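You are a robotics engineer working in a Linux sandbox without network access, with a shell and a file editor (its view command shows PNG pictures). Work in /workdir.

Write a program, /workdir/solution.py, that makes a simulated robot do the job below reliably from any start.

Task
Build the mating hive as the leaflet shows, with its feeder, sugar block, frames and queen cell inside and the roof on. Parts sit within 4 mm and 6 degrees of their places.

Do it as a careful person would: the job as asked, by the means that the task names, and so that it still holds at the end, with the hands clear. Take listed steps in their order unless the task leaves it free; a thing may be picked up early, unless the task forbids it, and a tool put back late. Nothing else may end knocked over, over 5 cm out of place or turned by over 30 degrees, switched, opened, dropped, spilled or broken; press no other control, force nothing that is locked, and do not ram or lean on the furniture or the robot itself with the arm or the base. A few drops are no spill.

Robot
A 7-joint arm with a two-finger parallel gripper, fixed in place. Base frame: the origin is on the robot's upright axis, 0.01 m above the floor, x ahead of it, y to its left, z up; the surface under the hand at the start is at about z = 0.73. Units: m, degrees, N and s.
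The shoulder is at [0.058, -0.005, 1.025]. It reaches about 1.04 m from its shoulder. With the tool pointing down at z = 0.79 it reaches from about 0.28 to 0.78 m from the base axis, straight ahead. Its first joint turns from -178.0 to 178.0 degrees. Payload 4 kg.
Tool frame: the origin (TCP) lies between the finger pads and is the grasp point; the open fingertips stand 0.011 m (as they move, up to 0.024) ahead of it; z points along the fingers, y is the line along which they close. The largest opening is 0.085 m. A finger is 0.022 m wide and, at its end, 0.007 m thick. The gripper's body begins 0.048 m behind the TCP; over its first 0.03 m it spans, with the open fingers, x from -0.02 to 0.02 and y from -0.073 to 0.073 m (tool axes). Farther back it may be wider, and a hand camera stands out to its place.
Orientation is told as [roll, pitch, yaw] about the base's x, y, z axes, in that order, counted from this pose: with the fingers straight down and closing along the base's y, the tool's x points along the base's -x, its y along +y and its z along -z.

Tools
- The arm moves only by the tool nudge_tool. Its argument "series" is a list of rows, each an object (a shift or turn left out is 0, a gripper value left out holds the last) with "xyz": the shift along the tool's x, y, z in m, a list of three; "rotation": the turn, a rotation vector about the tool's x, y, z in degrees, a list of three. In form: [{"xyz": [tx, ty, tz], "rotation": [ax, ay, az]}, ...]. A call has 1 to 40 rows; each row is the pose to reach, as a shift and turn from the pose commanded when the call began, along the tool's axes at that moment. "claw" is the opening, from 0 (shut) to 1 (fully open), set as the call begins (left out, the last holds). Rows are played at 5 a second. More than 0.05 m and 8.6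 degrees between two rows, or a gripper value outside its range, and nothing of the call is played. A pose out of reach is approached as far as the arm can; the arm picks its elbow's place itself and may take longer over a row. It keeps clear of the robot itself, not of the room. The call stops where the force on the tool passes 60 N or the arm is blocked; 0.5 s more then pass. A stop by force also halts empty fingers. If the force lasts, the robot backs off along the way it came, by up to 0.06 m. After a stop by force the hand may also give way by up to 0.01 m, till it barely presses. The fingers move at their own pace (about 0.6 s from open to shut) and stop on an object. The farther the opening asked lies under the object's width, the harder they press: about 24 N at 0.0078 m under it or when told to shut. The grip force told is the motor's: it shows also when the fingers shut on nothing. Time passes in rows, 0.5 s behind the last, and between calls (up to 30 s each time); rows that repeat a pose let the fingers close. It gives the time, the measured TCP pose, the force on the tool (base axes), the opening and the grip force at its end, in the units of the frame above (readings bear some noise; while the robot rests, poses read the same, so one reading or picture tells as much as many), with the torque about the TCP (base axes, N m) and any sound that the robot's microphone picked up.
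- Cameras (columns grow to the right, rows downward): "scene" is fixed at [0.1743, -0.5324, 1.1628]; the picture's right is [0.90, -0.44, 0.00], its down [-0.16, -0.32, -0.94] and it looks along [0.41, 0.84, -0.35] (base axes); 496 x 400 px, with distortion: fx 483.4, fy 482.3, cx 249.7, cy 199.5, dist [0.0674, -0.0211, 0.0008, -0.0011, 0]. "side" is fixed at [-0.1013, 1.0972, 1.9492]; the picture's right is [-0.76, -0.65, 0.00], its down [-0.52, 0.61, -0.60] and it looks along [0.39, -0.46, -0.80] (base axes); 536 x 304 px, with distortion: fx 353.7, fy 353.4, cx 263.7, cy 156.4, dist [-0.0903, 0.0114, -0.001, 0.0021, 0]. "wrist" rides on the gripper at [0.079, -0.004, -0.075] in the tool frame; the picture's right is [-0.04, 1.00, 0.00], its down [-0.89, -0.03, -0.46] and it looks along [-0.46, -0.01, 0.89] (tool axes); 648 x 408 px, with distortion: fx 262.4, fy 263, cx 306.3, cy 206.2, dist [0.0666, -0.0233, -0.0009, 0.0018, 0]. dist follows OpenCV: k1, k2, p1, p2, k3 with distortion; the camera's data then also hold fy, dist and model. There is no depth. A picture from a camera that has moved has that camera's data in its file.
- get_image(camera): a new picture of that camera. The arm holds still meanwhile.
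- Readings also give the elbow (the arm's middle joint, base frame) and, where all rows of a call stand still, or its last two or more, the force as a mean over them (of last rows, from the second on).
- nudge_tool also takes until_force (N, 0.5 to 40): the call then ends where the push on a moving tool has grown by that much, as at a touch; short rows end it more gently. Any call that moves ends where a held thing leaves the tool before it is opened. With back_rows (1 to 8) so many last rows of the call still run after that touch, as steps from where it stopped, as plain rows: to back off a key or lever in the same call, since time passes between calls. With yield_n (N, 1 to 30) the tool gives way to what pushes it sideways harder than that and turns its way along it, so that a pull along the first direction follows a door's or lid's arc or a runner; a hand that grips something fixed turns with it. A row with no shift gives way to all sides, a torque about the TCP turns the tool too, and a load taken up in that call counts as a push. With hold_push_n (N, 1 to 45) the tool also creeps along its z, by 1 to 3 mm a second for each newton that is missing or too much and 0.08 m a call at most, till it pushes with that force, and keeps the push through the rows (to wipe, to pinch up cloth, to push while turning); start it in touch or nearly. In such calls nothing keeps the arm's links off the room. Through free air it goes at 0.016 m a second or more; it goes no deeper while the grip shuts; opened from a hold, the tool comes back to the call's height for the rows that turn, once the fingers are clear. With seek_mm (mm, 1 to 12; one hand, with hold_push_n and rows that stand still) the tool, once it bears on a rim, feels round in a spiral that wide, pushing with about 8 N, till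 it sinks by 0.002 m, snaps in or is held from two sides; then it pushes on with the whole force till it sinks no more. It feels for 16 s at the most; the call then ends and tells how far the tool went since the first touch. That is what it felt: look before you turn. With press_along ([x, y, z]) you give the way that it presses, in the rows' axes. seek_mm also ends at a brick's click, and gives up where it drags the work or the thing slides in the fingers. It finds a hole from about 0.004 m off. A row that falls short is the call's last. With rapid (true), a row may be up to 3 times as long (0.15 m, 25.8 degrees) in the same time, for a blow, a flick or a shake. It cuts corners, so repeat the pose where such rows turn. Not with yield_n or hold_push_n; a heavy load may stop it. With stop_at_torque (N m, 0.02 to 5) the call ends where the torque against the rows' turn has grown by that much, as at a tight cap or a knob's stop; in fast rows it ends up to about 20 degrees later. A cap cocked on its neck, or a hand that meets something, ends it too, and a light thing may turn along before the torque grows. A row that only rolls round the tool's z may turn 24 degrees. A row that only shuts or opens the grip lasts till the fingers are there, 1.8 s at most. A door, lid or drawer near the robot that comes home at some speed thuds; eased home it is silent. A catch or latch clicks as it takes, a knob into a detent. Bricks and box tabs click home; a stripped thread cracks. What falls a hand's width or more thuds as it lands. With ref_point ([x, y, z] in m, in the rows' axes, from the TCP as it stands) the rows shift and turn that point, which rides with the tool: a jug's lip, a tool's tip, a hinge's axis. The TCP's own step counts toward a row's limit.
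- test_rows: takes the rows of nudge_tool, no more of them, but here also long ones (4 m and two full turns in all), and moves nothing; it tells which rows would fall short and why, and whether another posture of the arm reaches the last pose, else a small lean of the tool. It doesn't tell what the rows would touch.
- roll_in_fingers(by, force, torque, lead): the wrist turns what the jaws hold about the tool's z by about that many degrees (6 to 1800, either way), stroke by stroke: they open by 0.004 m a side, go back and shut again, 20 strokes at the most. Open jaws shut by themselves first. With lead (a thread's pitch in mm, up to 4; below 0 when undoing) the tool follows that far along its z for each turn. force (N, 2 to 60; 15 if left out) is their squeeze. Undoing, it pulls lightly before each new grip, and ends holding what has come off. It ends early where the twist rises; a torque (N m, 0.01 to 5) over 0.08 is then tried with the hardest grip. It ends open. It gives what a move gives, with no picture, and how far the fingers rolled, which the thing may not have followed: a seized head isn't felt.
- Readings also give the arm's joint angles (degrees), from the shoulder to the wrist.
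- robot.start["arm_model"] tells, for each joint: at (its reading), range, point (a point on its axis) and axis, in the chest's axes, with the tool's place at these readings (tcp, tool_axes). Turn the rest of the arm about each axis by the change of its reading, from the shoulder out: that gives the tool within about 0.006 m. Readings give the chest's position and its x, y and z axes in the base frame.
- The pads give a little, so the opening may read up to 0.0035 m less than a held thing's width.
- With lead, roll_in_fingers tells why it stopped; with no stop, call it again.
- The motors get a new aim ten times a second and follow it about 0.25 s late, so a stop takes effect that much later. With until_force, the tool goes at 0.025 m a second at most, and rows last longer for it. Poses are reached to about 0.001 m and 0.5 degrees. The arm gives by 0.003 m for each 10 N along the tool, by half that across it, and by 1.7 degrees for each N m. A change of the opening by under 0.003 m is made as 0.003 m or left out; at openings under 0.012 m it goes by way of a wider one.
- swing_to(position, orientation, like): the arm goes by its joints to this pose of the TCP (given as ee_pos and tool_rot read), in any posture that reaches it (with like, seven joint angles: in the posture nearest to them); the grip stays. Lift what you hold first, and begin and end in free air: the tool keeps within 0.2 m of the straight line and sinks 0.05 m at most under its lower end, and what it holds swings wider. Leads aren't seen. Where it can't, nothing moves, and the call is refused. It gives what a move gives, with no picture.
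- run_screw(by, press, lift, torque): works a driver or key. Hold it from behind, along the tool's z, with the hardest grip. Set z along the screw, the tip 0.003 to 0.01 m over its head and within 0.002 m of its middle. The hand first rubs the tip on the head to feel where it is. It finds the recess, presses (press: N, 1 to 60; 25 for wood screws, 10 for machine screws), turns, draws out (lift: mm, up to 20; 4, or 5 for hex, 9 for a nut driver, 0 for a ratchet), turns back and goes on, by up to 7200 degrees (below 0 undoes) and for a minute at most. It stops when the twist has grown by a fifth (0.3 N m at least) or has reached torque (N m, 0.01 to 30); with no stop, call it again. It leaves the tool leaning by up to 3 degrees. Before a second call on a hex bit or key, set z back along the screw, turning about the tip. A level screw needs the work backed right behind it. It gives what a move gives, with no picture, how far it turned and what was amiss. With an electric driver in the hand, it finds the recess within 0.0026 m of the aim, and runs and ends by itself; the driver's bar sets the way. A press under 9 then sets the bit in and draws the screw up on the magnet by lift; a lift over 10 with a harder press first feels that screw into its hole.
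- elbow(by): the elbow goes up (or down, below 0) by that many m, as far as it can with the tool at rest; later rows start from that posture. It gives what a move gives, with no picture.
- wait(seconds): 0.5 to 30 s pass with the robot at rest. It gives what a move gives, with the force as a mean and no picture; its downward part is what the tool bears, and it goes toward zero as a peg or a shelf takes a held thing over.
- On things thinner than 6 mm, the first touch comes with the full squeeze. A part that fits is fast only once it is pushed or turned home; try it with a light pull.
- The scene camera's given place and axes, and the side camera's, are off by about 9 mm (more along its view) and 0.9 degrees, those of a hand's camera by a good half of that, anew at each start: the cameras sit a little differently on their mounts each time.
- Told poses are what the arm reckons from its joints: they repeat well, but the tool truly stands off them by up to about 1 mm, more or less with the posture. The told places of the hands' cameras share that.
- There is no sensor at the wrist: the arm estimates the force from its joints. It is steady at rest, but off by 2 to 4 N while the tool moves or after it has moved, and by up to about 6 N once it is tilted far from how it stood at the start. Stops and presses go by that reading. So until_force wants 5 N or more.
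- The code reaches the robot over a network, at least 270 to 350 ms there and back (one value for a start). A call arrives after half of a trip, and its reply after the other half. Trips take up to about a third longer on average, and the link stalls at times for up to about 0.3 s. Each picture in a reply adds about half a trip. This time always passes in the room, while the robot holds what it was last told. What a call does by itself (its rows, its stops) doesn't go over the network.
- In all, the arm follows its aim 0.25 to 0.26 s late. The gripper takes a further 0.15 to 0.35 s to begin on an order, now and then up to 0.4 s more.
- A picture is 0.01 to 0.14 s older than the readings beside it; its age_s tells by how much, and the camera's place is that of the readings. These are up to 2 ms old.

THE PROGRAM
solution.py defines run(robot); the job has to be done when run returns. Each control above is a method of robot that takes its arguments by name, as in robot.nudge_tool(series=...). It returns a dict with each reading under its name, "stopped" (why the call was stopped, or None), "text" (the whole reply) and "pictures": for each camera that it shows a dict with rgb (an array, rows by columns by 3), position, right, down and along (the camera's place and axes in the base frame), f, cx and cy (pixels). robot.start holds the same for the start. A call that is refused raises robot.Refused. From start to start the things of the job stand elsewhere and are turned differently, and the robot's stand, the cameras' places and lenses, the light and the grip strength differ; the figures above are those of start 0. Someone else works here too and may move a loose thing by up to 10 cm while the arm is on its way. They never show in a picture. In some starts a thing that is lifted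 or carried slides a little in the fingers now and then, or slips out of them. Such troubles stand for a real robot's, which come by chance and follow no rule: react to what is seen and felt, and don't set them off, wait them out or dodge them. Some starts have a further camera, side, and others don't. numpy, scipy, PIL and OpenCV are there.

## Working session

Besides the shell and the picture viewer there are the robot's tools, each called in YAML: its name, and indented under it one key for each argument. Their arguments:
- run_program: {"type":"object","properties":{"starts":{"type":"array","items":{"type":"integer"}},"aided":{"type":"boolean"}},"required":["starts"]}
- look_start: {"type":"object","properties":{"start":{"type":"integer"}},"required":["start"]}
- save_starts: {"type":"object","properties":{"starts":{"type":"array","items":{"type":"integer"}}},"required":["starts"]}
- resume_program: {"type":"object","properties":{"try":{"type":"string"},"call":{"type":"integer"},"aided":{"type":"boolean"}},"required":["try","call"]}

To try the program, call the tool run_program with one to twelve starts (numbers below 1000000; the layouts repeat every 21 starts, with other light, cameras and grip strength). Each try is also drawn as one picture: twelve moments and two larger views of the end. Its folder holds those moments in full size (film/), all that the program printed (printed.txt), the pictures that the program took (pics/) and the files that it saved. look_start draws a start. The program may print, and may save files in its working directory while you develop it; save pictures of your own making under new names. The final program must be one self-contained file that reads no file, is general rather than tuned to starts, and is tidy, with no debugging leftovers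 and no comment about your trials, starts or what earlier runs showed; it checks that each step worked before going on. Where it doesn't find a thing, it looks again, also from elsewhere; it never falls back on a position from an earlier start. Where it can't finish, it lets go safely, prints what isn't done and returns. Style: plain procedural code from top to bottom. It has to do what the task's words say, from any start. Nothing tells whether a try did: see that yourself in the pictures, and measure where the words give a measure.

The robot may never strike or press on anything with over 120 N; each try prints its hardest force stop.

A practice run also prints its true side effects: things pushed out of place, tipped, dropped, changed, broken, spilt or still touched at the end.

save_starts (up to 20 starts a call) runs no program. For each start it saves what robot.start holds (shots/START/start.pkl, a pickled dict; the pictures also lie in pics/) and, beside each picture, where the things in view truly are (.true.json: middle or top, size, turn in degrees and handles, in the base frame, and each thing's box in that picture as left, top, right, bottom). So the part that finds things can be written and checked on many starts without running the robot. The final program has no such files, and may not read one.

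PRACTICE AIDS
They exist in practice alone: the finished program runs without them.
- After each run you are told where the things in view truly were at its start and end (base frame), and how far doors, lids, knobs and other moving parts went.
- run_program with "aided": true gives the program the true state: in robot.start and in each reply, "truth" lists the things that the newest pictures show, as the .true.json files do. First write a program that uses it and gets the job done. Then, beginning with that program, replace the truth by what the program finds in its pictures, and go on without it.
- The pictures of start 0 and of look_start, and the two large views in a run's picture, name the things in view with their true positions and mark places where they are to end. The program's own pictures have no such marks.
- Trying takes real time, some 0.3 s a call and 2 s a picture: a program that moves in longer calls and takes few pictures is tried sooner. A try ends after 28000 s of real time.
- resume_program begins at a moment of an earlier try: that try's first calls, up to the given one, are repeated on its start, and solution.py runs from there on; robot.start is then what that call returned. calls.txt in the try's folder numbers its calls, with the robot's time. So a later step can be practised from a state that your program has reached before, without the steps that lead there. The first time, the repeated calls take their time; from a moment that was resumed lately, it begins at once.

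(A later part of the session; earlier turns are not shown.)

```bash
cd /workdir && cat src/e_plan.py src/f_look.py
```

```text
# ---------------------------------------------------------------- the leaflet's steps and the grips (mm)

STEPS = [("feeder", 75.5, 0, 16), ("sugar block", 75.5, 0, 20),
         ("end wall", 104.85, 0, 16), ("entrance wall", -104.85, 0, 16),
         ("side wall", 0, 59.95, 16), ("side wall", 0, -59.95, 16),
         ("frame", -74.8, 0, 28.1), ("frame", -38.8, 0, 28.1), ("frame", -2.9, 0, 28.1),
         ("excluder", 28.0, 0, 28.1), ("cover", 0, 0, 116),
         ("bung", 71.8, 0, 116.4), ("queen cell", -57.2, 0, 94.5), ("roof", 0, 0, 108.4)]
GATES = {"feeder": 22.4, "sugar block": 74, "frame": 116, "excluder": 116}  # where a part meets the hive, if not at 122
GUIDES = {"sugar block": "feeder", "frame": "side wall", "excluder": "side wall", "bung": "cover", "queen cell": "cover"}
SLOTS = {"side wall": [(0, 60), (0, 105)], "end wall": [(-100, -50), (-20, -50)],
         "entrance wall": [(-100, -50), (-20, -50)], "frame": [(-60, -50), (20, -50), (100, -50)], "excluder": [(60, -50)]}


def grip_on(heading, width, low, top, x=0.0, y=0.0, play=7.0, ledge=100.0, tilt=60, cost=0.0):
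    """A pinch along `heading` (degrees) on the stretch from `low` to `top`, over a ledge of that half width."""
    return dict(heading=heading * DEG, width=width * MM, low=low * MM, top=top * MM, place=np.array([x, y]) * MM,
                play=play * MM, ledge=ledge * MM, tilt=tilt, cost=cost)


GRIPS = {
    "feeder": [grip_on(0, 47.2, 32, 58)]
              + [grip_on(90, 2.9, 42, 58, y=side * 41.15, tilt=30, cost=8) for side in (1, -1)],
    "sugar block": [grip_on(0, 37, 57, 72), grip_on(90, 72, 57, 72, play=6, cost=2),
                    grip_on(0, 37, 45, 72, cost=-1), grip_on(90, 72, 45, 72, play=6)],
    "end wall": [grip_on(0, 9.2, 79, 100)],
    "entrance wall": [grip_on(0, 9.2, 79, 100)],
    "side wall": [grip_on(90, 9.4, 68, 95), grip_on(0, 50.4, 91, 100, x=-3.9, play=3, ledge=4.7, tilt=40, cost=5)],
    "frame": [grip_on(0, 18.2, 73.6, 92)],
    "excluder": [grip_on(0, 12.4, 73.6, 92)],
    "cover": [grip_on(0, 50.2, 7.5, 22), grip_on(90, 16, 7.5, 22)],
    "bung": [grip_on(heading, 33.8, 7.5, 20) for heading in range(0, 180, 30)],
    "queen cell": [grip_on(heading, 21, 29, 42) for heading in range(0, 180, 30)],
    "roof": [grip_on(90, 20.2, 43, 65), grip_on(0, 79, 43, 65, play=3, cost=1)],
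    "floor": [grip_on(heading, 27, 96, 120, x, y) for heading, x, y in grid([0, 90], [-102.4, 102.4], [-57.5, 57.5])],
}
TURNING_GRIPS = {  # pinches from any side, to set a toppled part upright: axis, width and middle
    "feeder": [(0, 47.2, (0, 0, 29)), (2, 58, (0, 35, 29)), (2, 58, (0, -35, 29))],
    "sugar block": [(0, 37, (0, 0, 36)), (1, 72, (0, 0, 36)), (2, 72, (0, 0, 36))],
    "bung": [(1, 33.8, (0, 0, 13))],
    "queen cell": [(1, 21, (0, 0, 34))]}
RELEASE = 3 * MM


@functools.cache
def grasps(kind):
    """Tool poses in a part's axes, tilted about the line along which the fingers close."""
    found = []
    for grip, flip in itertools.product(GRIPS[kind], (0, np.pi)):
        for tilt in np.arange(-grip["tilt"], grip["tilt"] + 1, 5) * DEG:
            axes = spin([0, 0, grip["heading"] + flip + np.pi / 2]) @ spin([0, tilt, 0]) @ FINGERS_DOWN
            middle = np.r_[grip["place"], (grip["low"] + grip["top"]) / 2]
            tip = grip["low"] + min(0.011 * abs(np.sin(tilt)), grip["ledge"] * abs(np.tan(tilt)))
            ahead = (middle[2] - tip) / np.cos(tilt) - fingertip(grip["width"])
            cost = grip["cost"] + abs(tilt) / (12 * DEG) + (tilt / (30 * DEG)) ** 2 + 4 * max(-axes[2, 0], 0)
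            found.append(dict(grip, tool=pose(middle + ahead * axes[:, 2], axes), cost=cost))
    for (axis, width, middle), flip in itertools.product(TURNING_GRIPS.get(kind, []), (1, -1)):
        for tilt in np.arange(0, 360, 10) * DEG:
            across = flip * np.eye(3)[axis]
            fingers = spin(tilt * across) @ np.eye(3)[axis - 1]
            ahead = min(width / 8, 6) * MM - fingertip(width * MM)
            tool = pose(np.array(middle) * MM + ahead * fingers, np.c_[np.cross(across, fingers), across, fingers])
            found.append(dict(width=width * MM, play=6 * MM, tool=tool, cost=14))
    own = boxes(SHAPES[kind], np.eye(4))
    return [grasp for grasp in found if room_along([grasp["tool"]], carried(grasp["width"])[8:], own) > 3 * MM]


# ---------------------------------------------------------------- choosing grips and places

def place_on(base, seat, gate=0.0):
    """A place for a part: its pose in the axes of `base` (None: on the table), and how deep it sinks into it."""
    return dict(base=base, seat=seat, gate=gate)


def pose_of(place):
    return place["base"]["pose"] @ place["seat"] if place["base"] else place["seat"]


def hive_places(step, both_ways=False):
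    """The places of a step's part in the hive, one for each way round that it may sit."""
    kind, *position = step
    count = 12 if kind in ROUND else 2 if both_ways else symmetries(kind, np.eye(4))
    return [place_on(all_of("floor")[0], upright(np.array(position) * MM, 2 * np.pi * k / count),
                     (GATES.get(kind, 122) - position[2]) * MM) for k in range(count)]


def effort(tools, lift):
    """What it costs the arm to take these tool poses and to lift them straight up."""
    worst = np.maximum(strain(tools), strain(tools + lift * np.outer([0, 0, 1, 0], [0, 0, 0, 1])))
    over_table = (tools[..., 2, 2] < -0.35) & (tools[..., 2, 0] > -0.8) & (np.abs(tools[..., 2, 1]) < 0.75)
    return np.where((worst < 0.95) & over_table, 3 * worst ** 2, np.inf)


def tightness(way, width, obstacles):
    """What it costs that the hand passes close to other things on this way."""
    hand = carried(width)
    fingers, body = room_along(way, hand[:4], obstacles), room_along(way, hand[4:], obstacles)
    if fingers < MM or body < 3 * MM:
        return np.inf
    return 2 * max(1 - fingers / (6 * MM), 0) + 4 * max(1 - body / (15 * MM), 0)


def approach(T, width):
    """The way of the empty hand along its own axis to T, from above the things on the table."""
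    return way_out(T, carried(width), -T[:3, 2])[::-1]


def pick_cost(thing, T, grasp):
    tool, opening = T @ grasp["tool"], grasp["width"] + 2 * grasp["play"]
    obstacles = boxes_of(all_but(thing))
    lift = way_out(tool, carried(grasp["width"], thing["kind"], inv(grasp["tool"])))
    return tightness(approach(tool, opening), opening, obstacles) + tightness(lift, grasp["width"], obstacles)


def place_cost(thing, T, grasp, obstacles):
    lift = way_out(T @ grasp["tool"], carried(grasp["width"], thing["kind"], inv(grasp["tool"])))
    return tightness(lift, grasp["width"] + 2 * RELEASE, obstacles)


def efforts_at(kind, places):
    """The arm's effort for each place (rows) and each grasp (columns)."""
    tools = np.array([grasp["tool"] for grasp in grasps(kind)])
    return np.array([effort(pose_of(place) @ tools, place["gate"] + 0.012) for place in places])


def cheapest_route(costs, goals, regrips):
    """The cheapest chain of (stop, grasp) from stop 0 to one of the goals; empty if there is none."""
    remaining, route, stop = np.full(len(costs), np.inf), [], 0
    remaining[goals] = 0
    for _ in range(regrips):
        remaining = np.minimum(remaining, (costs + (costs + remaining[:, None]).min(0)).min(1) + 12)
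    onward = costs + remaining[:, None]
    while stop not in goals:
        totals = costs[stop] + onward.min(0)
        if totals.min() == np.inf:
            return []
        grasp = np.argmin(totals)
        route += [(stop, grasp), (stop := np.argmin(onward[:, grasp]), grasp)]
    return route


def best_move(thing, origin, places, spots=(), sliding=False):
    """The first move on the cheapest way of a thing from `origin` to one of the places; None if there is none.

    On the way it may be put down at some of the spots, for a new grip."""
    options, stops, goals = grasps(thing["kind"]), [origin, *places, *spots], range(1, 1 + len(places))
    costs = np.array([g["cost"] for g in options]) / 2 + efforts_at(thing["kind"], stops)
    costs += [[stop.get("crowding", 0)] for stop in stops]
    positions = np.array([pose_of(stop)[:3, 3] for stop in stops])
    staying = boxes_of([t for t in all_but(thing) if not (sliding and ("seat" in t or t["kind"] == "floor"))])
    best, checked = None, set()
    for attempt in range(800):
        route = cheapest_route(costs, goals, 3 if spots else 0)
        if checked.issuperset(route) or best and attempt > 60:
            break
        for stop, grasp in set(route) - checked:
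            checked.add((stop, grasp))
            pair = thing, pose_of(stops[stop]), options[grasp]
            costs[stop, grasp] += place_cost(*pair, staying) if stop in goals else pick_cost(*pair)
            if stop > goals[-1] and costs[stop, grasp] == np.inf:
                costs[goals.stop:][size(positions[goals.stop:] - positions[stop]) < 0.05] += 0.1
        cost = sum(costs[pair] for pair in route) + 6 * (len(route) - 2)
        if cost < (best["cost"] if best else np.inf):
            best = dict(thing=thing, grasp=options[route[0][1]], origin=origin, place=stops[route[1][0]],
                        cost=cost, parking=len(route) > 2)
    return best


def origin_of(thing):
    """The place where a thing is now."""
    for base, gate in [(t, 0.0215) for t in all_of("stand")] + [(t, 0.006) for t in all_of("plug block")] + [
            (t, 0.106) for t in all_of("floor")]:
        seat, bottom = inv(base["pose"]) @ thing["pose"], SHAPES[base["kind"]][0]
        if (np.abs(seat[:2, 3] - bottom["middle"][:2]) < bottom["half"][:2]).all() and seat[2, 3] > 4 * MM:
            return place_on(base, seat, gate)
    return place_on(None, thing["pose"], 0.01)


def on_table(points):
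    """Whether each set of points lies where the table is known to be."""
    return (points[..., :2] @ NOW["table edges"][:, :2].T + NOW["table edges"][:, 2] < 0).all((-1, -2))


def parking_places(thing):
    """Free places where a part could be put down for a new grip."""
    kind, places = thing["kind"], []
    if kind in SLOTS:
        places = [place_on(stand, upright(np.array([x, y, 8]) * MM, yaw), 0.0215)
                  for stand in all_of("stand") for x, y in SLOTS[kind] for yaw in (0, np.pi)]
        places += [p for step in STEPS if step[0] == kind == "side wall" for p in hive_places(step, True)]
        others = boxes_of([t for t in all_but(thing) if t["kind"] in SLOTS])[1:]
        return [p for p in places if clearance(boxes(SHAPES[kind], pose_of(p)), others) > 2 * MM]
    toppled, others = thing["pose"][2, 2] < 0.9, boxes_of(all_but(thing))[1:]
    spots = grid(*[np.arange(-1, 1, 0.045 if toppled else 0.03)] * 2, [NOW["table"]])
    for rest in rests(kind) if toppled else rests(kind)[:1]:
        rest = shifted(rest, -extent(kind, rest).mean(0) * [1, 1, 0])
        yaws = np.arange(0, 360 if toppled else 360 / symmetries(kind, rest), 30) * DEG
        for spot, yaw in itertools.product(spots[on_table(spots[:, None])], yaws):
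            T = upright(spot, yaw) @ rest
            room = clearance(boxes(SHAPES[kind], T), others, 0.08)
            if room > 0.018 and on_table(spot + 0.6 * (extent(kind, T) - spot)):
                places.append(dict(place_on(None, T, 0.01), crowding=2 - room / 0.04))
    return places


def move_for(step, parking=False):
    """The cheapest first move of a part of this step toward its place; None if there is none."""
    moves = [best_move(thing, origin_of(thing), hive_places(step), parking_places(thing) if parking else [])
             for thing in all_of(step[0]) if "seat" not in thing]
    return min(filter(None, moves), key=lambda move: move["cost"], default=None)


def best_slide(floor, way):
    """The cheapest grip by which the hive can be slid along this way; None if there is none."""
    moves = []
    for part in [floor] + [t for t in THINGS if "seat" in t and (t["kind"] == "cover" or "wall" in t["kind"])]:
        places = [place_on(None, T @ part.get("seat", np.eye(4))) for T in way]
        move = best_move(part, places[0], places[-1:], sliding=True)
        if move and strain(np.array([pose_of(p) for p in places]) @ move["grasp"]["tool"]).max() < 0.95:
            moves.append(dict(move, way=way))
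    return min(moves, key=lambda move: move["cost"], default=None)


def best_shift(steps):
    """The shortest slide of the hive that brings these steps within reach; None if there is none."""
    floor = all_of("floor")[0]
    start, rows = floor["pose"], boxes([block(-149.5, 125, -80, 80, 1, 150)], np.eye(4))
    obstacles = boxes_of([t for t in all_but(floor) if "seat" not in t])[1:]
    shifts = grid(*[np.arange(-8, 9) * 0.015] * 2, [0], [0], [0], np.arange(-10, 11) * 9 * DEG)
    try:
        for shift in shifts[np.argsort(size(shifts * [1, 1, 0, 0, 0, 0.1]))][1:]:
            way = [nudged(start, shift * share) for share in np.linspace(0, 1, 9)]
            relocate(floor, way[-1])
            least = min(0.012, room_along(way[:1], rows, obstacles) - MM)
            if (on_table(put(way[-1], 0.7 * corners(rows))) and room_along(way[::-2], rows, obstacles) > least
                    and all(efforts_at(step[0], hive_places(step)).min() < 1.5 for step in steps)
                    and move_for(steps[0])):
                relocate(floor, start)
                if move := best_slide(floor, way):
                    return move
    finally:
        relocate(floor, start)
    return None


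def next_move(steps):
    """The next move toward the first of these steps: straight, by a new grip, or with the hive drawn nearer."""
    move = move_for(steps[0])
    if move and move["cost"] < 16:
        return move
    return move_for(steps[0], parking=True) or move or best_shift(steps)


def steps_in_order():
    """The leaflet's steps, of the two side walls the farther one first."""
    steps = list(STEPS)
    steps[4:6] = sorted(steps[4:6], key=lambda step: -size(pose_of(hive_places(step)[0])[:3, 3] - SHOULDER))
    return steps


# ---------------------------------------------------------------- keeping track of the things

def model_of(thing):
    """The shape by which a thing is recognised, and the things that it stands for."""
    if thing["kind"] == "floor":
        return "hive", [thing] + [t for t in THINGS if "seat" in t]
    return thing["kind"], [thing]


def update_hive():
    """The hive's shape is the floor's with those of the parts built in so far."""
    SHAPES["hive"] = SHAPES["floor"] + [dict(b, middle=b["middle"] + t["seat"][:3, 3])
                                        for t in THINGS if "seat" in t for b in SHAPES[t["kind"]]]
    OUTLINES.pop("hive", None)


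def relocate(thing, T):
    """Note a new pose for a thing, and for those that stand on it."""
    riders = [t for t in all_but(thing, NOW["held"]) if "seat" in t and thing["kind"] == "floor"
              or t["kind"] in GRIPS and origin_of(t)["base"] is thing]
    for rider in riders:
        rider["pose"] = T @ inv(thing["pose"]) @ rider["pose"]
    thing["pose"] = T


def measure(views, thing, T, within, doubt):
    name, group = model_of(thing)
    return fit(views, name, T, all_but(*group), level_spans(name, within), doubt)


def convincing(result):
    return result["expected"] > 5 and result["support"] > 0.45 and result["support"] + 0.3 * result["paint"] > 0.65


def fit_grip(view, name, T, sure, spans):
    """Fit the held part; `sure` and `spans` (mm, degrees) tell how it may shift and turn in the tool's axes."""
    tool, units = tool_of(view), np.repeat([MM, DEG], 3)
    axes = tool[:3, :3]
    lever = np.block([[axes, np.cross(axes.T, T[:3, 3] - tool[:3, 3]).T], [np.zeros((3, 3)), axes]])
    steps = np.eye(6)[[0, 2, 4]] * units * np.array(spans)[:, None]
    return fit([view], name, T, [], steps @ lever.T, lever @ np.diag((sure * units) ** 2) @ lever.T)


def learn_grip(view, T):
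    """Note that the held part is at T, and just where the view shows its edges, to see later if it slides."""
    held = NOW["held"]
    s = sight(view, held["kind"], T, [])
    miss, rates = misses(s, s["pixels"]), dot(s["rates"].swapaxes(1, 2), s["normal"][:, None])[:, :3]
    edges = {name: values[s["index"]] for name, values in outline(held["kind"]).items()}
    edges["point"] = edges["point"] + (miss / dot(rates, rates))[:, None] * rates @ T[:3, :3]
    found, across = np.abs(miss) < 2.5, np.abs(s["normal"][:, 1]) > 0.8
    copies = found * np.where(across, np.clip(found.sum() // (2 * (found & across).sum() + 1), 1, 6), 1)
    SHAPES["held"] = SHAPES[held["kind"]]
    OUTLINES["held"] = {name: np.repeat(values, copies, axis=0) for name, values in edges.items()}
    held["pose"], held["grip"] = T, inv(tool_of(view)) @ T
    held["first grip"] = held["grip"]


def measure_grip(view):
    """See how the held part sits between the fingers: as before, slid along them, or turned between the pads."""
    held, tool = NOW["held"], tool_of(view)
    T = tool @ held["first grip"]
    results = [fit_grip(view, "held", T, [0.3, 0.5, 0.3, 0.2, 0.1, 0.25], [0, 0, 0]),
               fit_grip(view, "held", shifted(T, 0.006 * tool[:3, 2]), [0.5, 0.5, 5, 0.2, 0.3, 0.25], [0, 8, 0]),
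               fit_grip(view, "held", shifted(T, 0.003 * tool[:3, 2]), [1.5, 0.5, 5, 0.2, 4, 0.25], [3, 10, 16])]
    best = np.argmax([r["sharp"] - doubt for r, doubt in zip(results, (0, 0.07, 0.14))])
    held["grip"] = inv(tool) @ results[best]["pose"]
    held["pose"] = NOW["tool"] @ held["grip"]
    trace("grip", results, best)
    if best:
        held["first grip"] = held["grip"]


def look(robot):
    NOW["view"] = make_view(robot.get_image(camera="wrist")["pictures"]["wrist"], NOW["width"])
    if NOW["held"]:
        measure_grip(NOW["view"])
    return NOW["view"]


def blur_from(T, thing):
    """How unsure a thing's position would be after a look from the tool pose T."""
    name, group = model_of(thing)
    others = [dict(t, pose=T @ t["grip"]) if t is NOW["held"] else t for t in all_but(*group)]
    s = sight(dict(NOW["view"], told=T @ NOW["mount"], width=NOW["width"]), name, thing["pose"], others)
    rates = dot(s["rates"].swapaxes(1, 2), s["normal"][:, None])
    doubt = np.linalg.inv(rates.T @ (rates * 0.1 * s["weight"][:, None]) + np.linalg.inv(spread(0.01, 0.001, 0.2, 3)))
    return np.sqrt(doubt[0, 0] + doubt[1, 1] + doubt[5, 5] * 0.01 * (name not in ROUND))


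def lookouts(thing, T):
    """Tool poses near T from which the camera sees a thing well, the best first."""
    rows, obstacles = load(), boxes_of(all_but(NOW["held"]))
    offsets = [np.zeros(3)] + [spin([0, 0, k * np.pi / 4]) @ [far, 0, up] for k in range(8)
                               for far, up in ((0.06, 0.0), (0.13, 0.03), (0.22, 0.05))]
    options = [(eased(shifted(T, offset)), size(offset)) for offset in offsets]
    options = [(blur_from(P, thing) * (1 + 4 * far), P) for P, far in options if strain(P) < 1
               and depth_under(P, rows) < 0.012 and room_along([P], rows, obstacles) > 0.015]
    return [P for _, P in sorted(options, key=lambda option: option[0])]


def confirm(robot, thing, T):
    """Look at a thing from near the tool pose T, and seek it if it isn't there; False if it had moved far."""
    before = thing["pose"]
    for lookout in lookouts(thing, T)[:2]:
        travel(robot, lookout)
        result = measure([look(robot)], thing, before, 0.008, spread(0.01, 0.001, 0.15, 4))
        trace("confirm", thing, result)
        if convincing(result):
            relocate(thing, result["pose"])
            return True
    seek(robot, thing)
    return False


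def track(view, thing):
    """Correct a thing's pose a little by a close view; False if the view shows that it isn't there."""
    result = measure([view], thing, thing["pose"], 0.002, spread(0.0015, 0.0007, 0.12, 0.8))
    trace("track", thing, result)
    if convincing(result):
        relocate(thing, result["pose"])
    return result["expected"] < 30 or result["support"] > 0.3


def guide_offset(view, kind):
    """How far the parts that take up this kind of part stand off their own places."""
    offsets = [np.zeros(3)]
    for guide in all_of(GUIDES.get(kind)):
        result = measure([view], guide, guide["pose"], 0.001, spread(0.0006, 0.0003, 0.05, 0.3))
        trace("guide", guide, result)
        if convincing(result):
            offsets.append(gap(guide["pose"], result["pose"])[:3] * [1, 1, 0])
    return np.mean(offsets[1:] or offsets, axis=0)
```

```bash
cd /workdir && cat src/g_find.py src/h_job.py; echo ------DEV; cat dev.py; echo ------AID; cat aid.py
```

```text
# ---------------------------------------------------------------- finding the things

WANTED = ["floor", "leaflet", "roof", "cover", "stand", "side wall", "side wall", "excluder", "entrance wall",
          "end wall", "frame", "frame", "frame", "feeder", "sugar block", "plug block", "bung", "queen cell"]
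USUAL = {"bung": [pose([0, 0, 0.028])], "leaflet": [pose([0, 0, 0.133], spin([60 * DEG, 0, 0]))]}


def viewpoint(target, distance, roll, lean, sway=0, lift=12):
    """The tool pose that has the target `lift` degrees above the middle of the camera's picture."""
    axes = from_polar(polar(pose(target))[0], 0, 0, sway * DEG, -lean * DEG, roll * DEG)[:3, :3]
    camera = pose(axes=axes) @ NOW["mount"]
    return pose(target - distance * camera[:3, :3] @ [0, -np.sin(lift * DEG), np.cos(lift * DEG)] - camera[:3, 3], axes)


def survey(robot):
    """Pictures of the whole work area, from well above it."""
    views = []
    for turn in np.arange(-2, 3) * 26 * DEG:
        target = from_polar(NOW["bearing"] + turn, 0.68, NOW["table"])[:3, 3]
        travel(robot, viewpoint(target, 0.42, 0, 24, lift=8))
        views.append(look(robot))
    return views


def merit(result):
    """How well a fit bears out that the thing is there."""
    return result["support"] * (0.4 + 0.6 * result["paint"]) * result["expected"] / (result["expected"] + 8)


def has_room(thing, T):
    """Whether a thing could be at T without running into the others."""
    others = boxes_of([t for t in all_but(*model_of(thing)[1], NOW["held"]) if t["kind"] != "leaflet"])[1:]
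    return clearance(boxes(SHAPES[thing["kind"]], T), others) > -0.012


def best_guess(views, thing, guesses, doubt):
    """Of these rough poses, the one that fits the views best; None if none is convincing."""
    results = [measure(views, thing, T, 0.012, doubt) for T in guesses]
    trace("guesses", thing, results)
    return max(filter(convincing, results), key=merit, default=None)


def sweep(views, thing, poses, within, doubt):
    """Search the views for a thing that lies like one of these poses and within a square around it."""
    name, guesses = model_of(thing)[0], []
    found = [(score, T, view) for view in views for rest in poses for score, T in search(view, name, rest, within, 3)]
    found = sorted((f for f in found if has_room(thing, f[1])), key=lambda f: -f[0])[:8 + 2 * len(poses)]
    for result in sorted((measure([view], thing, T, 0.008, doubt) for _, T, view in found), key=merit, reverse=True):
        if merit(result) > 0.2 and all(size(gap(T, result["pose"]) * [1, 1, 1, .02, .02, .02]) > 0.008 for T in guesses):
            guesses.append(result["pose"])
    return best_guess(views, thing, guesses[:3 + len(poses)], doubt)


def slot_poses(thing):
    """The poses that a part would have in the free slots of the stand."""
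    poses = [stand["pose"] @ upright(np.array([x, y, 8]) * MM, yaw)
             for stand in all_of("stand") for x, y in SLOTS.get(thing["kind"], [])
             for yaw in np.arange(0, 360 / symmetries(thing["kind"], np.eye(4)), 180) * DEG]
    others = np.array([t["pose"][:3, 3] for t in all_but(thing)])
    return [T for T in poses if size(others - T[:3, 3]).min() > 0.015]


def discover(views, kind, doubt):
    """Add a thing of this kind to those known, if the views show one on the table."""
    thing = dict(kind=kind, pose=np.eye(4))
    middle = from_polar(NOW["bearing"], 0.55, NOW["table"])[:3, 3]
    poses = [shifted(rest, middle) for rest in USUAL.get(kind, []) + rests(kind) * (kind != "leaflet")]
    result = (best_guess(views, thing, slot_poses(thing), doubt) or sweep(views, thing, poses[:1], 0.7, doubt)
              or sweep(views, thing, poses[1:], 0.7, doubt))
    if result:
        THINGS.append(dict(thing, pose=result["pose"]))
    return bool(result)


def calibrate(robot, floor):
    """Find how the camera sits on the hand, and the table's height, from five views of the hive's floor."""
    middle, rows, obstacles = raised(floor["pose"], 0.06)[:3, 3], load(), boxes_of(THINGS)
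    angles = grid(np.arange(-130, 131, 26), np.arange(0, 46, 9), [-24, -12, 0, 12, 24])
    tools = np.array([viewpoint(middle, 0.27, *a) for a in angles])
    usable = [size(a[1:]) < 44 and strain(T) < 0.7 and depth_under(T, rows) < -0.02
              and room_along([T], rows, obstacles) > 0.019 for a, T in zip(angles, tools)]
    angles, tools = angles[usable] * [0.3, 1, 1], tools[usable]
    chosen, views = [np.argmin(angles[:, 0])], []
    while len(chosen) < 5:
        chosen.append(np.argmax(size(angles[:, None] - angles[chosen]).min(1)))
    for k in sorted(chosen):
        travel(robot, tools[k])
        views.append(look(robot))
    T = floor["pose"]
    for depths in ([0, -0.008, 0.008, -0.016, 0.016], [0]):
        results = [max((fit([view], "floor", shifted(T, depth * eye_of(view)[:3, 2]), [], level_spans("floor", 0.012),
                            spread(0.01, 0.006, 1, 2)) for depth in depths), key=lambda r: r["support"]) for view in views]
        NOW["eye fix"], T, worst = hand_eye(views, [r["pose"] for r in results])
    trace("calibrated", results, worst, T)
    floor["pose"], NOW["table"] = upright(T[:3, 3], yaw_of(T)), T[2, 3]
    return views, worst < 4 and all(convincing(r) for r in results)


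def find_everything(robot):
    scene = robot.start["pictures"]["scene"]
    middle = scene["position"] + np.array(scene["along"]) * (0.8 - scene["position"][2]) / scene["along"][2]
    NOW.update(bearing=polar(pose(middle))[0], table=0.73)
    update_hive()
    move(robot, [raised(NOW["aim"], 0.08)])
    unwind(robot, from_polar(NOW["bearing"] - 52 * DEG, 0.5, 1.1))
    set_opening(robot, FULL_OPENING)
    views = survey(robot)
    detect(robot, views)
    footprints = np.concatenate([corners(boxes(SHAPES[t["kind"]][:1], t["pose"])) for t in THINGS if t["kind"] != "leaflet"])
    NOW["table edges"] = ConvexHull(footprints[:, :2]).equations


# ---------------------------------------------------------------- taking and placing a part

SQUEEZE = 8 * MM
PROBES = [(0, 0), (0, 0), (1, 0), (-1, 0), (0, 1), (0, -1), (1.5, 1.5), (-1.5, -1.5), (1.5, -1.5), (-1.5, 1.5)]

# A part comes down a little aside and atilt, and is laid against what guides it, one side after the other.
# Each row (mm): shift along it, shift outward, height over its gate, dip of one end, dip of the outer side.
WALL_ENTRY = [(-2, -2, 4, 0, 0), (-2, -2, -3, 0, 0), (-2, 1, -3, 0, 0), (-2, 1, -6, 3, 0),
              (1.3, 1, -6, 3, 0), (1.3, 1, -11, 1.5, 0), (0, 0, -18, 0, 0)]
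LID_ENTRY = [(-2, -2, 9, 3, 3), (-2, -2, 2.5, 3, 3), (1.6, -2, 2.5, 3, 3), (1.6, -2, -0.3, 0, 2.7),
             (0, 1.6, -0.3, 0, 2.7), (0, 1.6, -3.5, 0, 0), (0, 0, -4.5, 0, 0)]
ENTRIES = {"end wall": WALL_ENTRY, "entrance wall": WALL_ENTRY, "side wall": WALL_ENTRY, "cover": LID_ENTRY,
           "roof": np.array(LID_ENTRY) * [-2, -2, 1.3, 1.3, 1.3],
           "feeder": [(0, 1, 4, 0, 0), (0, 1, -3.5, 0, 0), (0, 0, -4, 0, 0)]}


def entry(kind, place):
    """The poses, in its place's axes, by which a part enters that place."""
    seat, straight = place["seat"], [(0, 0, 4, 0, 0), (0, 0, max(-12, 1 - place["gate"] / MM), 0, 0)]
    rows = ENTRIES.get(kind, straight) if place["base"] and place["base"]["kind"] == "floor" else straight
    out = unit(seat[:3, 3] * [1, 1, 0] + [0, 1e-6, 0])
    along = np.cross(out, UP)
    length, width = (corners(boxes(SHAPES[kind], pose(axes=seat[:3, :3]))) @ np.c_[along, out]).max(0)
    return [inv(seat) @ nudged(seat, np.r_[a * along + b * out + (place["gate"] + height) * UP,
                                           np.cross(UP, along * end / length + out * side / width)])
            for a, b, height, end, side in np.array(rows) * MM]


def holding():
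    """Whether the part is still between the fingers."""
    held = NOW["held"]
    return held is not None and held["width"] - NOW["width"] < min(0.003, held["width"] / 2)


def let_go(robot):
    NOW["held"] = None
    set_opening(robot, NOW["width"] + 2 * RELEASE)


def take(robot, thing, grasp):
    """Close the fingers on a thing."""
    opening, seen = grasp["width"] + 2 * grasp["play"], all_of("floor")[0] if "seat" in thing else thing
    rise(robot)
    set_opening(robot, opening)
    if not confirm(robot, seen, approach(thing["pose"] @ grasp["tool"], opening)[0]):
        raise Trouble(f"the {thing['kind']} had moved")
    way = approach(thing["pose"] @ grasp["tool"], opening)
    top = corners(boxes(SHAPES[thing["kind"]], thing["pose"]))[:, 2].max()
    near = [T for T in way if T[2, 3] > top + 0.035] or way[:1]
    travel(robot, way[0])
    if not feel(robot, near) or not track(look(robot), seen):
        raise Trouble(f"the way to the {thing['kind']} isn't as it was")
    tool = thing["pose"] @ grasp["tool"]
    if not feel(robot, [shifted(tool, -tool[:3, 2] * size(gap(tool, near[-1])[:3])), tool], 0.003):
        raise Trouble(f"the fingers met something at the {thing['kind']}")
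    set_opening(robot, grasp["width"] - SQUEEZE)
    trace("closed", thing, grasp)
    if not -min(0.004, grasp["width"] / 2) < NOW["width"] - grasp["width"] < 0.003:
        set_opening(robot, opening)
        raise Trouble(f"the fingers missed the {thing['kind']}")


def pick(robot, thing, grasp):
    """Take a part, see how it sits between the fingers and lift it."""
    take(robot, thing, grasp)
    centred = inv(grasp["tool"])
    thing["grip"] = nudged(centred, gap(centred, inv(NOW["tool"]) @ thing["pose"]) * [1, 0, 1, 0, 1, 0])
    thing["first grip"], thing["width"], NOW["held"] = thing["grip"], NOW["width"], thing
    look(robot)
    rise(robot)


def slide_hive(robot, plan):
    """Draw the hive over the table by one of its posts or parts."""
    floor = all_of("floor")[0]
    take(robot, plan["thing"], plan["grasp"])
    grip = inv(NOW["aim"]) @ floor["pose"]
    feel(robot, [T @ inv(plan["way"][0]) @ NOW["aim"] for T in plan["way"][1:]], 0.003, 20)
    T = NOW["tool"] @ grip
    relocate(floor, upright(np.r_[T[:2, 3], floor["pose"][2, 3]], yaw_of(T)))
    let_go(robot)
    rise(robot)


def inspect(robot, place):
    """Look at the held part and at what it is to go into."""
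    if not holding():
        raise Trouble(f"the {NOW['held']['kind']} slipped out")
    view = look(robot)
    if place["base"] and not track(view, place["base"]):
        raise Trouble(f"the {place['base']['kind']} has moved")
    return view


def standing_out(thing, T):
    """How far a thing's highest corner stands above where it would be at the pose T."""
    points = corners(boxes(SHAPES[thing["kind"]], np.eye(4)))
    return (put(thing["pose"], points) - put(T, points))[:, 2].max()


def line_up(robot, place, height):
    """Bring the held part to this height over its place; gives the pose to aim at."""
    held = NOW["held"]
    for _ in range(3):
        view = inspect(robot, place)
        target = pose_of(place)
        if place["base"] and place["base"]["kind"] == "floor":
            target = shifted(target, guide_offset(view, held["kind"]))
        tool = raised(target, height) @ inv(held["grip"])
        miss = gap(NOW["aim"], tool)
        trace("aim", held, miss)
        if size(miss[:3]) < 0.0025 and size(miss[3:]) < DEG:
            break
        move(robot, [tool], pace=0.004, turn=1.5)
    return shifted(target, -0.6 * gap(NOW["aim"], NOW["tool"])[:3] * [1, 1, 0])


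def lower_in(robot, place):
    """Lower the held part into its place from above, trying a little aside where it catches."""
    held, top = NOW["held"], place["gate"] + 0.012
    if not feel(robot, way_out(raised(pose_of(place), top) @ inv(held["grip"]), load())[::-1]):
        raise Trouble(f"the way of the {held['kind']} is blocked")
    height = top
    for probe in PROBES:
        target = line_up(robot, place, height) @ pose(np.r_[probe, 0] * 0.9 * MM)
        stages = [[target @ T for T in entry(held["kind"], place)], [raised(target, -0.002)]]
        for way in stages if height == top else [[raised(target, height - 0.003), raised(target, -0.002)]]:
            slow = way is stages[0] or height < 0.03
            free = feel(robot, [T @ inv(held["grip"]) for T in way], 0.0015 if slow else 0.003, 8 if way is stages[0] else 6)
            inspect(robot, place)
            left = standing_out(held, pose_of(place))
            trace("lowered", held, place, left, free)
            if left > way[-1][2, 3] - target[2, 3] + 0.005:
                break
        if held["kind"] == "bung" and place["base"] and left < 0.008:
            play(robot, [NOW["aim"]] * 3, hold_push_n=12, seek_mm=3, press_along=(-NOW["aim"][2, :3]).tolist())
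            NOW["aim"] = NOW["tool"]
            left = standing_out(held, pose_of(place)) - MM
            trace("lowered", held, place, left, free)
        if left < 0.0035:
            return
        height = top if left > place["gate"] - 0.012 else left + 0.008
        move(robot, [raised(NOW["aim"], height - (NOW["aim"] @ held["grip"] - target)[2, 3])], pace=0.003)
    raise Trouble(f"the {held['kind']} doesn't go in")


def put_down(robot, places):
    """Bring the held part to the best of these places and let go of it there; gives that place."""
    held = NOW["held"]
    for _ in range(3):
        grasp, obstacles = dict(tool=inv(held["grip"]), width=held["width"]), boxes_of(all_but(held))
        costs = [effort(pose_of(p) @ grasp["tool"], p["gate"] + 0.006) for p in places]
        costs = [cost + place_cost(held, pose_of(p), grasp, obstacles) if cost < np.inf else cost
                 for cost, p in zip(costs, places)]
        if min(costs) == np.inf:
            raise Trouble(f"the {held['kind']} can't be placed with this grip")
        place = places[np.argmin(costs)]
        if not place["base"] or confirm(robot, place["base"], way_out(pose_of(place) @ grasp["tool"], load())[-1]):
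            break
    travel(robot, way_out(pose_of(place) @ inv(held["grip"]), load())[-1])
    lower_in(robot, place)
    let_go(robot)
    held["pose"] = pose_of(place)
    return place


def press_home(robot, thing):
    """Press on a part's top with the shut fingers; gives how far it then stands above its place."""
    top = put(thing["pose"], UP * corners(boxes(SHAPES[thing["kind"]], np.eye(4)))[:, 2].max())
    move(robot, [raised(NOW["aim"], 0.03)], pace=0.008)
    set_opening(robot, 0)
    tips = put(NOW["aim"], corners(carried(0)[:2]))
    touch = shifted(NOW["aim"], top - tips[tips[:, 2] < tips[:, 2].min() + MM].mean(0))
    feel(robot, [raised(touch, 0.01), raised(touch, -0.02)], 0.001, 40)
    trace("pressed", gap(touch, NOW["tool"])[:3] * 1e3, NOW["force"], NOW["stopped"])
    return gap(touch, NOW["tool"])[2]


def do_step(robot, steps):
    """Build the part of the first of these steps in."""
    step = steps[0]
    for _ in range(8):
        try:
            if not NOW["held"]:
                plan = next_move(steps)
                trace("plan", step, plan)
                if plan is None:
                    return False
                thing = plan["thing"]
                if "way" in plan:
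                    slide_hive(robot, plan)
                    continue
                pick(robot, thing, plan["grasp"])
            place = put_down(robot, [plan["place"]] if plan.get("parking") else hive_places(step))
            if not plan.get("parking") and step[0] == "bung":
                press_home(robot, thing)
            rise(robot)
            if not plan.get("parking"):
                thing["seat"] = place["seat"]
                update_hive()
                confirm(robot, all_of("floor")[0], raised(NOW["aim"], 0.03))
                trace("placed", thing)
                return True
        except Trouble as trouble:
            print(step[0] + ":", trouble)
            if holding():
                rise(robot)
                if "has moved" not in str(trouble):
                    put_down(robot, [plan["origin"]])
            elif NOW["held"]:
                trace("LOST", thing["kind"], (NOW["tool"][:3, 3] - pose_of(plan["origin"])[:3, 3]) * 1e3, (thing["pose"][2, 3] - NOW["table"]) * 1e3)
                NOW["held"] = None
                set_opening(robot, thing["width"] + 0.012)
                rise(robot)
                seek(robot, thing)
    return False


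def run(robot):
    NOW.clear()
    THINGS.clear()
    NOW["held"] = None
    note(robot.start)
    NOW.update({"aim": NOW["tool"], "eye fix": np.eye(4), "mount": inv(NOW["tool"]) @ camera_pose(robot.start["pictures"]["wrist"])})
    find_everything(robot)
    steps = steps_in_order()
    for k in range(len(steps)):
        try:
            if not do_step(robot, steps[k:]):
                print("not done:", steps[k])
        except RuntimeError as e:
            print("not done:", steps[k], e)
------DEV


import pickle as _pickle, time as _time, traceback as _tb
np.set_printoptions(precision=1, suppress=True, linewidth=190, floatmode='fixed')
_run = run
_K6 = np.array([1e3, 1e3, 1e3, 57.3, 57.3, 57.3])
_TR = []
def _r(r): return '%.2f/%d/%.2f' % (r['support'], r['expected'], r['paint'])
def _say(*a):
    _TR.append('%4d %6.1f ' % (NOW['L'].calls, NOW['L'].t) + ' '.join(str(x) for x in a)); open('trace.txt', 'a').write(_TR[-1] + '\n')
def _own(T, g): return np.r_[g[:3] @ T[:3, :3], g[3:] @ T[:3, :3]] * _K6
def trace(what, *a):
    if what == 'grip':
        h = NOW['held']; tool = tool_of(NOW['view']); T = tool @ h['first grip']
        _say('  grip', _r(a[0]), _own(T, gap(T, a[0]['pose'])), _r(a[1]), _own(T, gap(T, a[1]['pose'])), 'SLID' if a[2] else '', 'pic', NOW['L'].pics)
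    elif what in ('confirm', 'track', 'guide'): _say(' ', what, a[0]['kind'], _r(a[1]), _own(a[0]['pose'], gap(a[0]['pose'], a[1]['pose'])), 'pic', NOW['L'].pics)
    elif what == 'closed': _say(' closed', '%.1f of %.1f' % (NOW['width'] * 1e3, a[1]['width'] * 1e3), 'F', NOW['force'])
    elif what == 'aim': _say(' aim', _own(a[0]['pose'], a[1]), 'arm', _own(a[0]['pose'], gap(NOW['aim'], NOW['tool'])), 'F', NOW['force'])
    elif what == 'lowered': _say(' lowered, left %.1f' % (a[2] * 1e3), 'free' if a[3] else 'STOP', _own(a[0]['pose'], gap(pose_of(a[1]), a[0]['pose'])), 'arm', _own(a[0]['pose'], gap(NOW['aim'], NOW['tool'])), 'F', NOW['force'])
    elif what == 'plan':
        p = a[1]; _say('PLAN', a[0], p and 'cost %.1f width %.1f tilt %.0f %s' % (p['cost'], p['grasp']['width'] * 1e3, np.degrees(np.arccos(-p['grasp']['tool'][2, 2])), 'PARK' if p.get('parking') else 'SLIDE' if 'way' in p else ''), 'q', np.array(NOW['joints']))
    elif what == 'placed':
        F = [t for t in _truth([NOW['L'].truth]) if t['kind'] == 'floor']
        for t in _truth([NOW['L'].truth]):
            if t['kind'] == a[0]['kind'] and size(t['pose'][:2, 3] - a[0]['pose'][:2, 3]) < 0.015: _say('PLACED', t['kind'], _own(a[0]['pose'], gap(a[0]['pose'], t['pose']))[:3], 'tilt', t['t']['tilt'], 'z', F and (t['pose'][2, 3] - F[0]['pose'][2, 3]).round(4))
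    elif what == 'calibrated': _say('CAL', [_r(r) for r in a[0]], 'worst %.1f' % a[1], gap(np.eye(4), NOW['eye fix']) * _K6, 'z %.4f' % a[2][2, 3], turn_of(spin([0, 0, -yaw_of(a[2])]) @ a[2][:3, :3]) / DEG)
    else: _say(what, *a)
_print = print
def print(*a): _print(*a); _say('PRINT', *a)
_KIND={'hive floor':'floor','notched hive wall':'side wall','entrance wall':'entrance wall','end wall':'end wall','comb frame':'frame','queen excluder':'excluder','hive feeder':'feeder','sugar block':'sugar block','inner cover':'cover','queen cell':'queen cell','feed hole bung':'bung','hive roof':'roof','plug block':'plug block','hive parts stand':'stand','leaflet':'leaflet'}
def _truth(lists):
    out = []
    for l in lists:
        new = []
        for t in l or []:
            if t['name'] in _KIND:
                k = _KIND[t['name']]; P = upright(np.r_[t['centre'][:2], t['foot_top_z'][0]], t['yaw'] * DEG)
                if k == 'floor': P = P @ pose([0.016, 0, 0])
                if k == 'leaflet': P = P @ pose([0, -0.0225, 0.1328], spin([60.1 * DEG, 0, 0]))
                new.append(dict(kind=k, pose=P, t=t))
        out = [o for o in out if not any(n['kind'] == o['kind'] and (n['kind'] not in ('frame', 'side wall') or size(n['pose'][:3, 3] - o['pose'][:3, 3]) < 0.015) for n in new)] + new
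    return out
class _Log:
    def __init__(s, robot):
        s._r = robot; s.Refused = robot.Refused; s.start = robot.start; s.log = [('start', {}, s._slim(robot.start), None)]; s.calls = 0; s.pics = 0; s.t = 0; s.truths = [robot.start.get('truth')]; s.truth = None
    def _slim(s, r):
        r = dict(r); r['pictures'] = {k: {a: b for a, b in p.items() if a != 'rgb'} for k, p in r.get('pictures', {}).items()}; return r
    def __getattr__(s, name):
        def call(**kw):
            NOW['L'] = s
            r = getattr(s._r, name)(**kw); s.calls += 1; s.t = r.get('t', s.t); x = dict(tool=NOW.get('tool'), width=NOW.get('width'), tag=NOW.get('tag'))
            if name == 'get_image':
                s.pics += 1; s.truth = r.get('truth'); s.truths.append(s.truth)
                x.update(things=[dict(t, held=t is NOW['held']) for t in THINGS], fix=NOW['eye fix'], table=NOW['table'])
            s.log.append((name, kw, s._slim(r), x))
            odd = [l for l in r['text'].split('\n') if any(w in l for w in ('sound', 'heard', 'thud', 'click', 'out of reach'))]
            if odd or (r.get('stopped') and 'row\'s line' not in r['stopped']): _say('!!', name, r.get('stopped'), odd)
            return r
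        return call
def run(robot):
    L = _Log(robot); t0 = _time.time()
    try: _run(L)
    except Exception: _print(_tb.format_exc()[-700:]); _say(_tb.format_exc())
    finally:
        _pickle.dump(L.log, open('log.pkl', 'wb')); _print('real', round(_time.time() - t0), 'cpu', round(_time.process_time()), 'pictures', L.pics, 'sim', round(L.t))
------AID


def detect(robot, views):
    THINGS[:] = [dict(kind=t['kind'], pose=t['pose']) for t in _truth(robot.truths)]
    trace('known', sorted(t['kind'] for t in THINGS) if len(THINGS) != 18 else 'all')
    floor = all_of('floor')[0]; NOW['table'] = z = floor['pose'][2, 3]
    for k in range(3):
        more, ok = calibrate(robot, floor)
        if ok: break
        NOW['eye fix'] = np.eye(4); THINGS[:] = [dict(kind=t['kind'], pose=t['pose']) for t in _truth(robot.truths)]; floor = all_of('floor')[0]
    for t in all_but(floor): t['pose'] = raised(t['pose'], NOW['table'] - z)
    NOW['dz'] = NOW['table'] - z
def seek(robot, thing):
    travel(robot, eased(viewpoint(thing['pose'][:3, 3], 0.42, 0, 15))); look(robot)
    c = [t for t in _truth(robot.truths) if t['kind'] == thing['kind'] and not any(size(o['pose'][:3, 3] - t['pose'][:3, 3]) < 0.012 for o in all_of(thing['kind']) if o is not thing)]
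    t = min(c, key=lambda t: size(t['pose'][:3, 3] - thing['pose'][:3, 3]))
    trace('SEEK', thing['kind'], _own(thing['pose'], gap(thing['pose'], t['pose'])), t['t'])
    if t['t']['tilt'] > 10:
        for r in (-60, 60): travel(robot, eased(viewpoint(np.array(t['t']['centre']), 0.32, r, 10))); look(robot)
        THINGS[:] = all_but(thing); raise RuntimeError('tipped')
    relocate(thing, raised(t['pose'], NOW['dz']))
```

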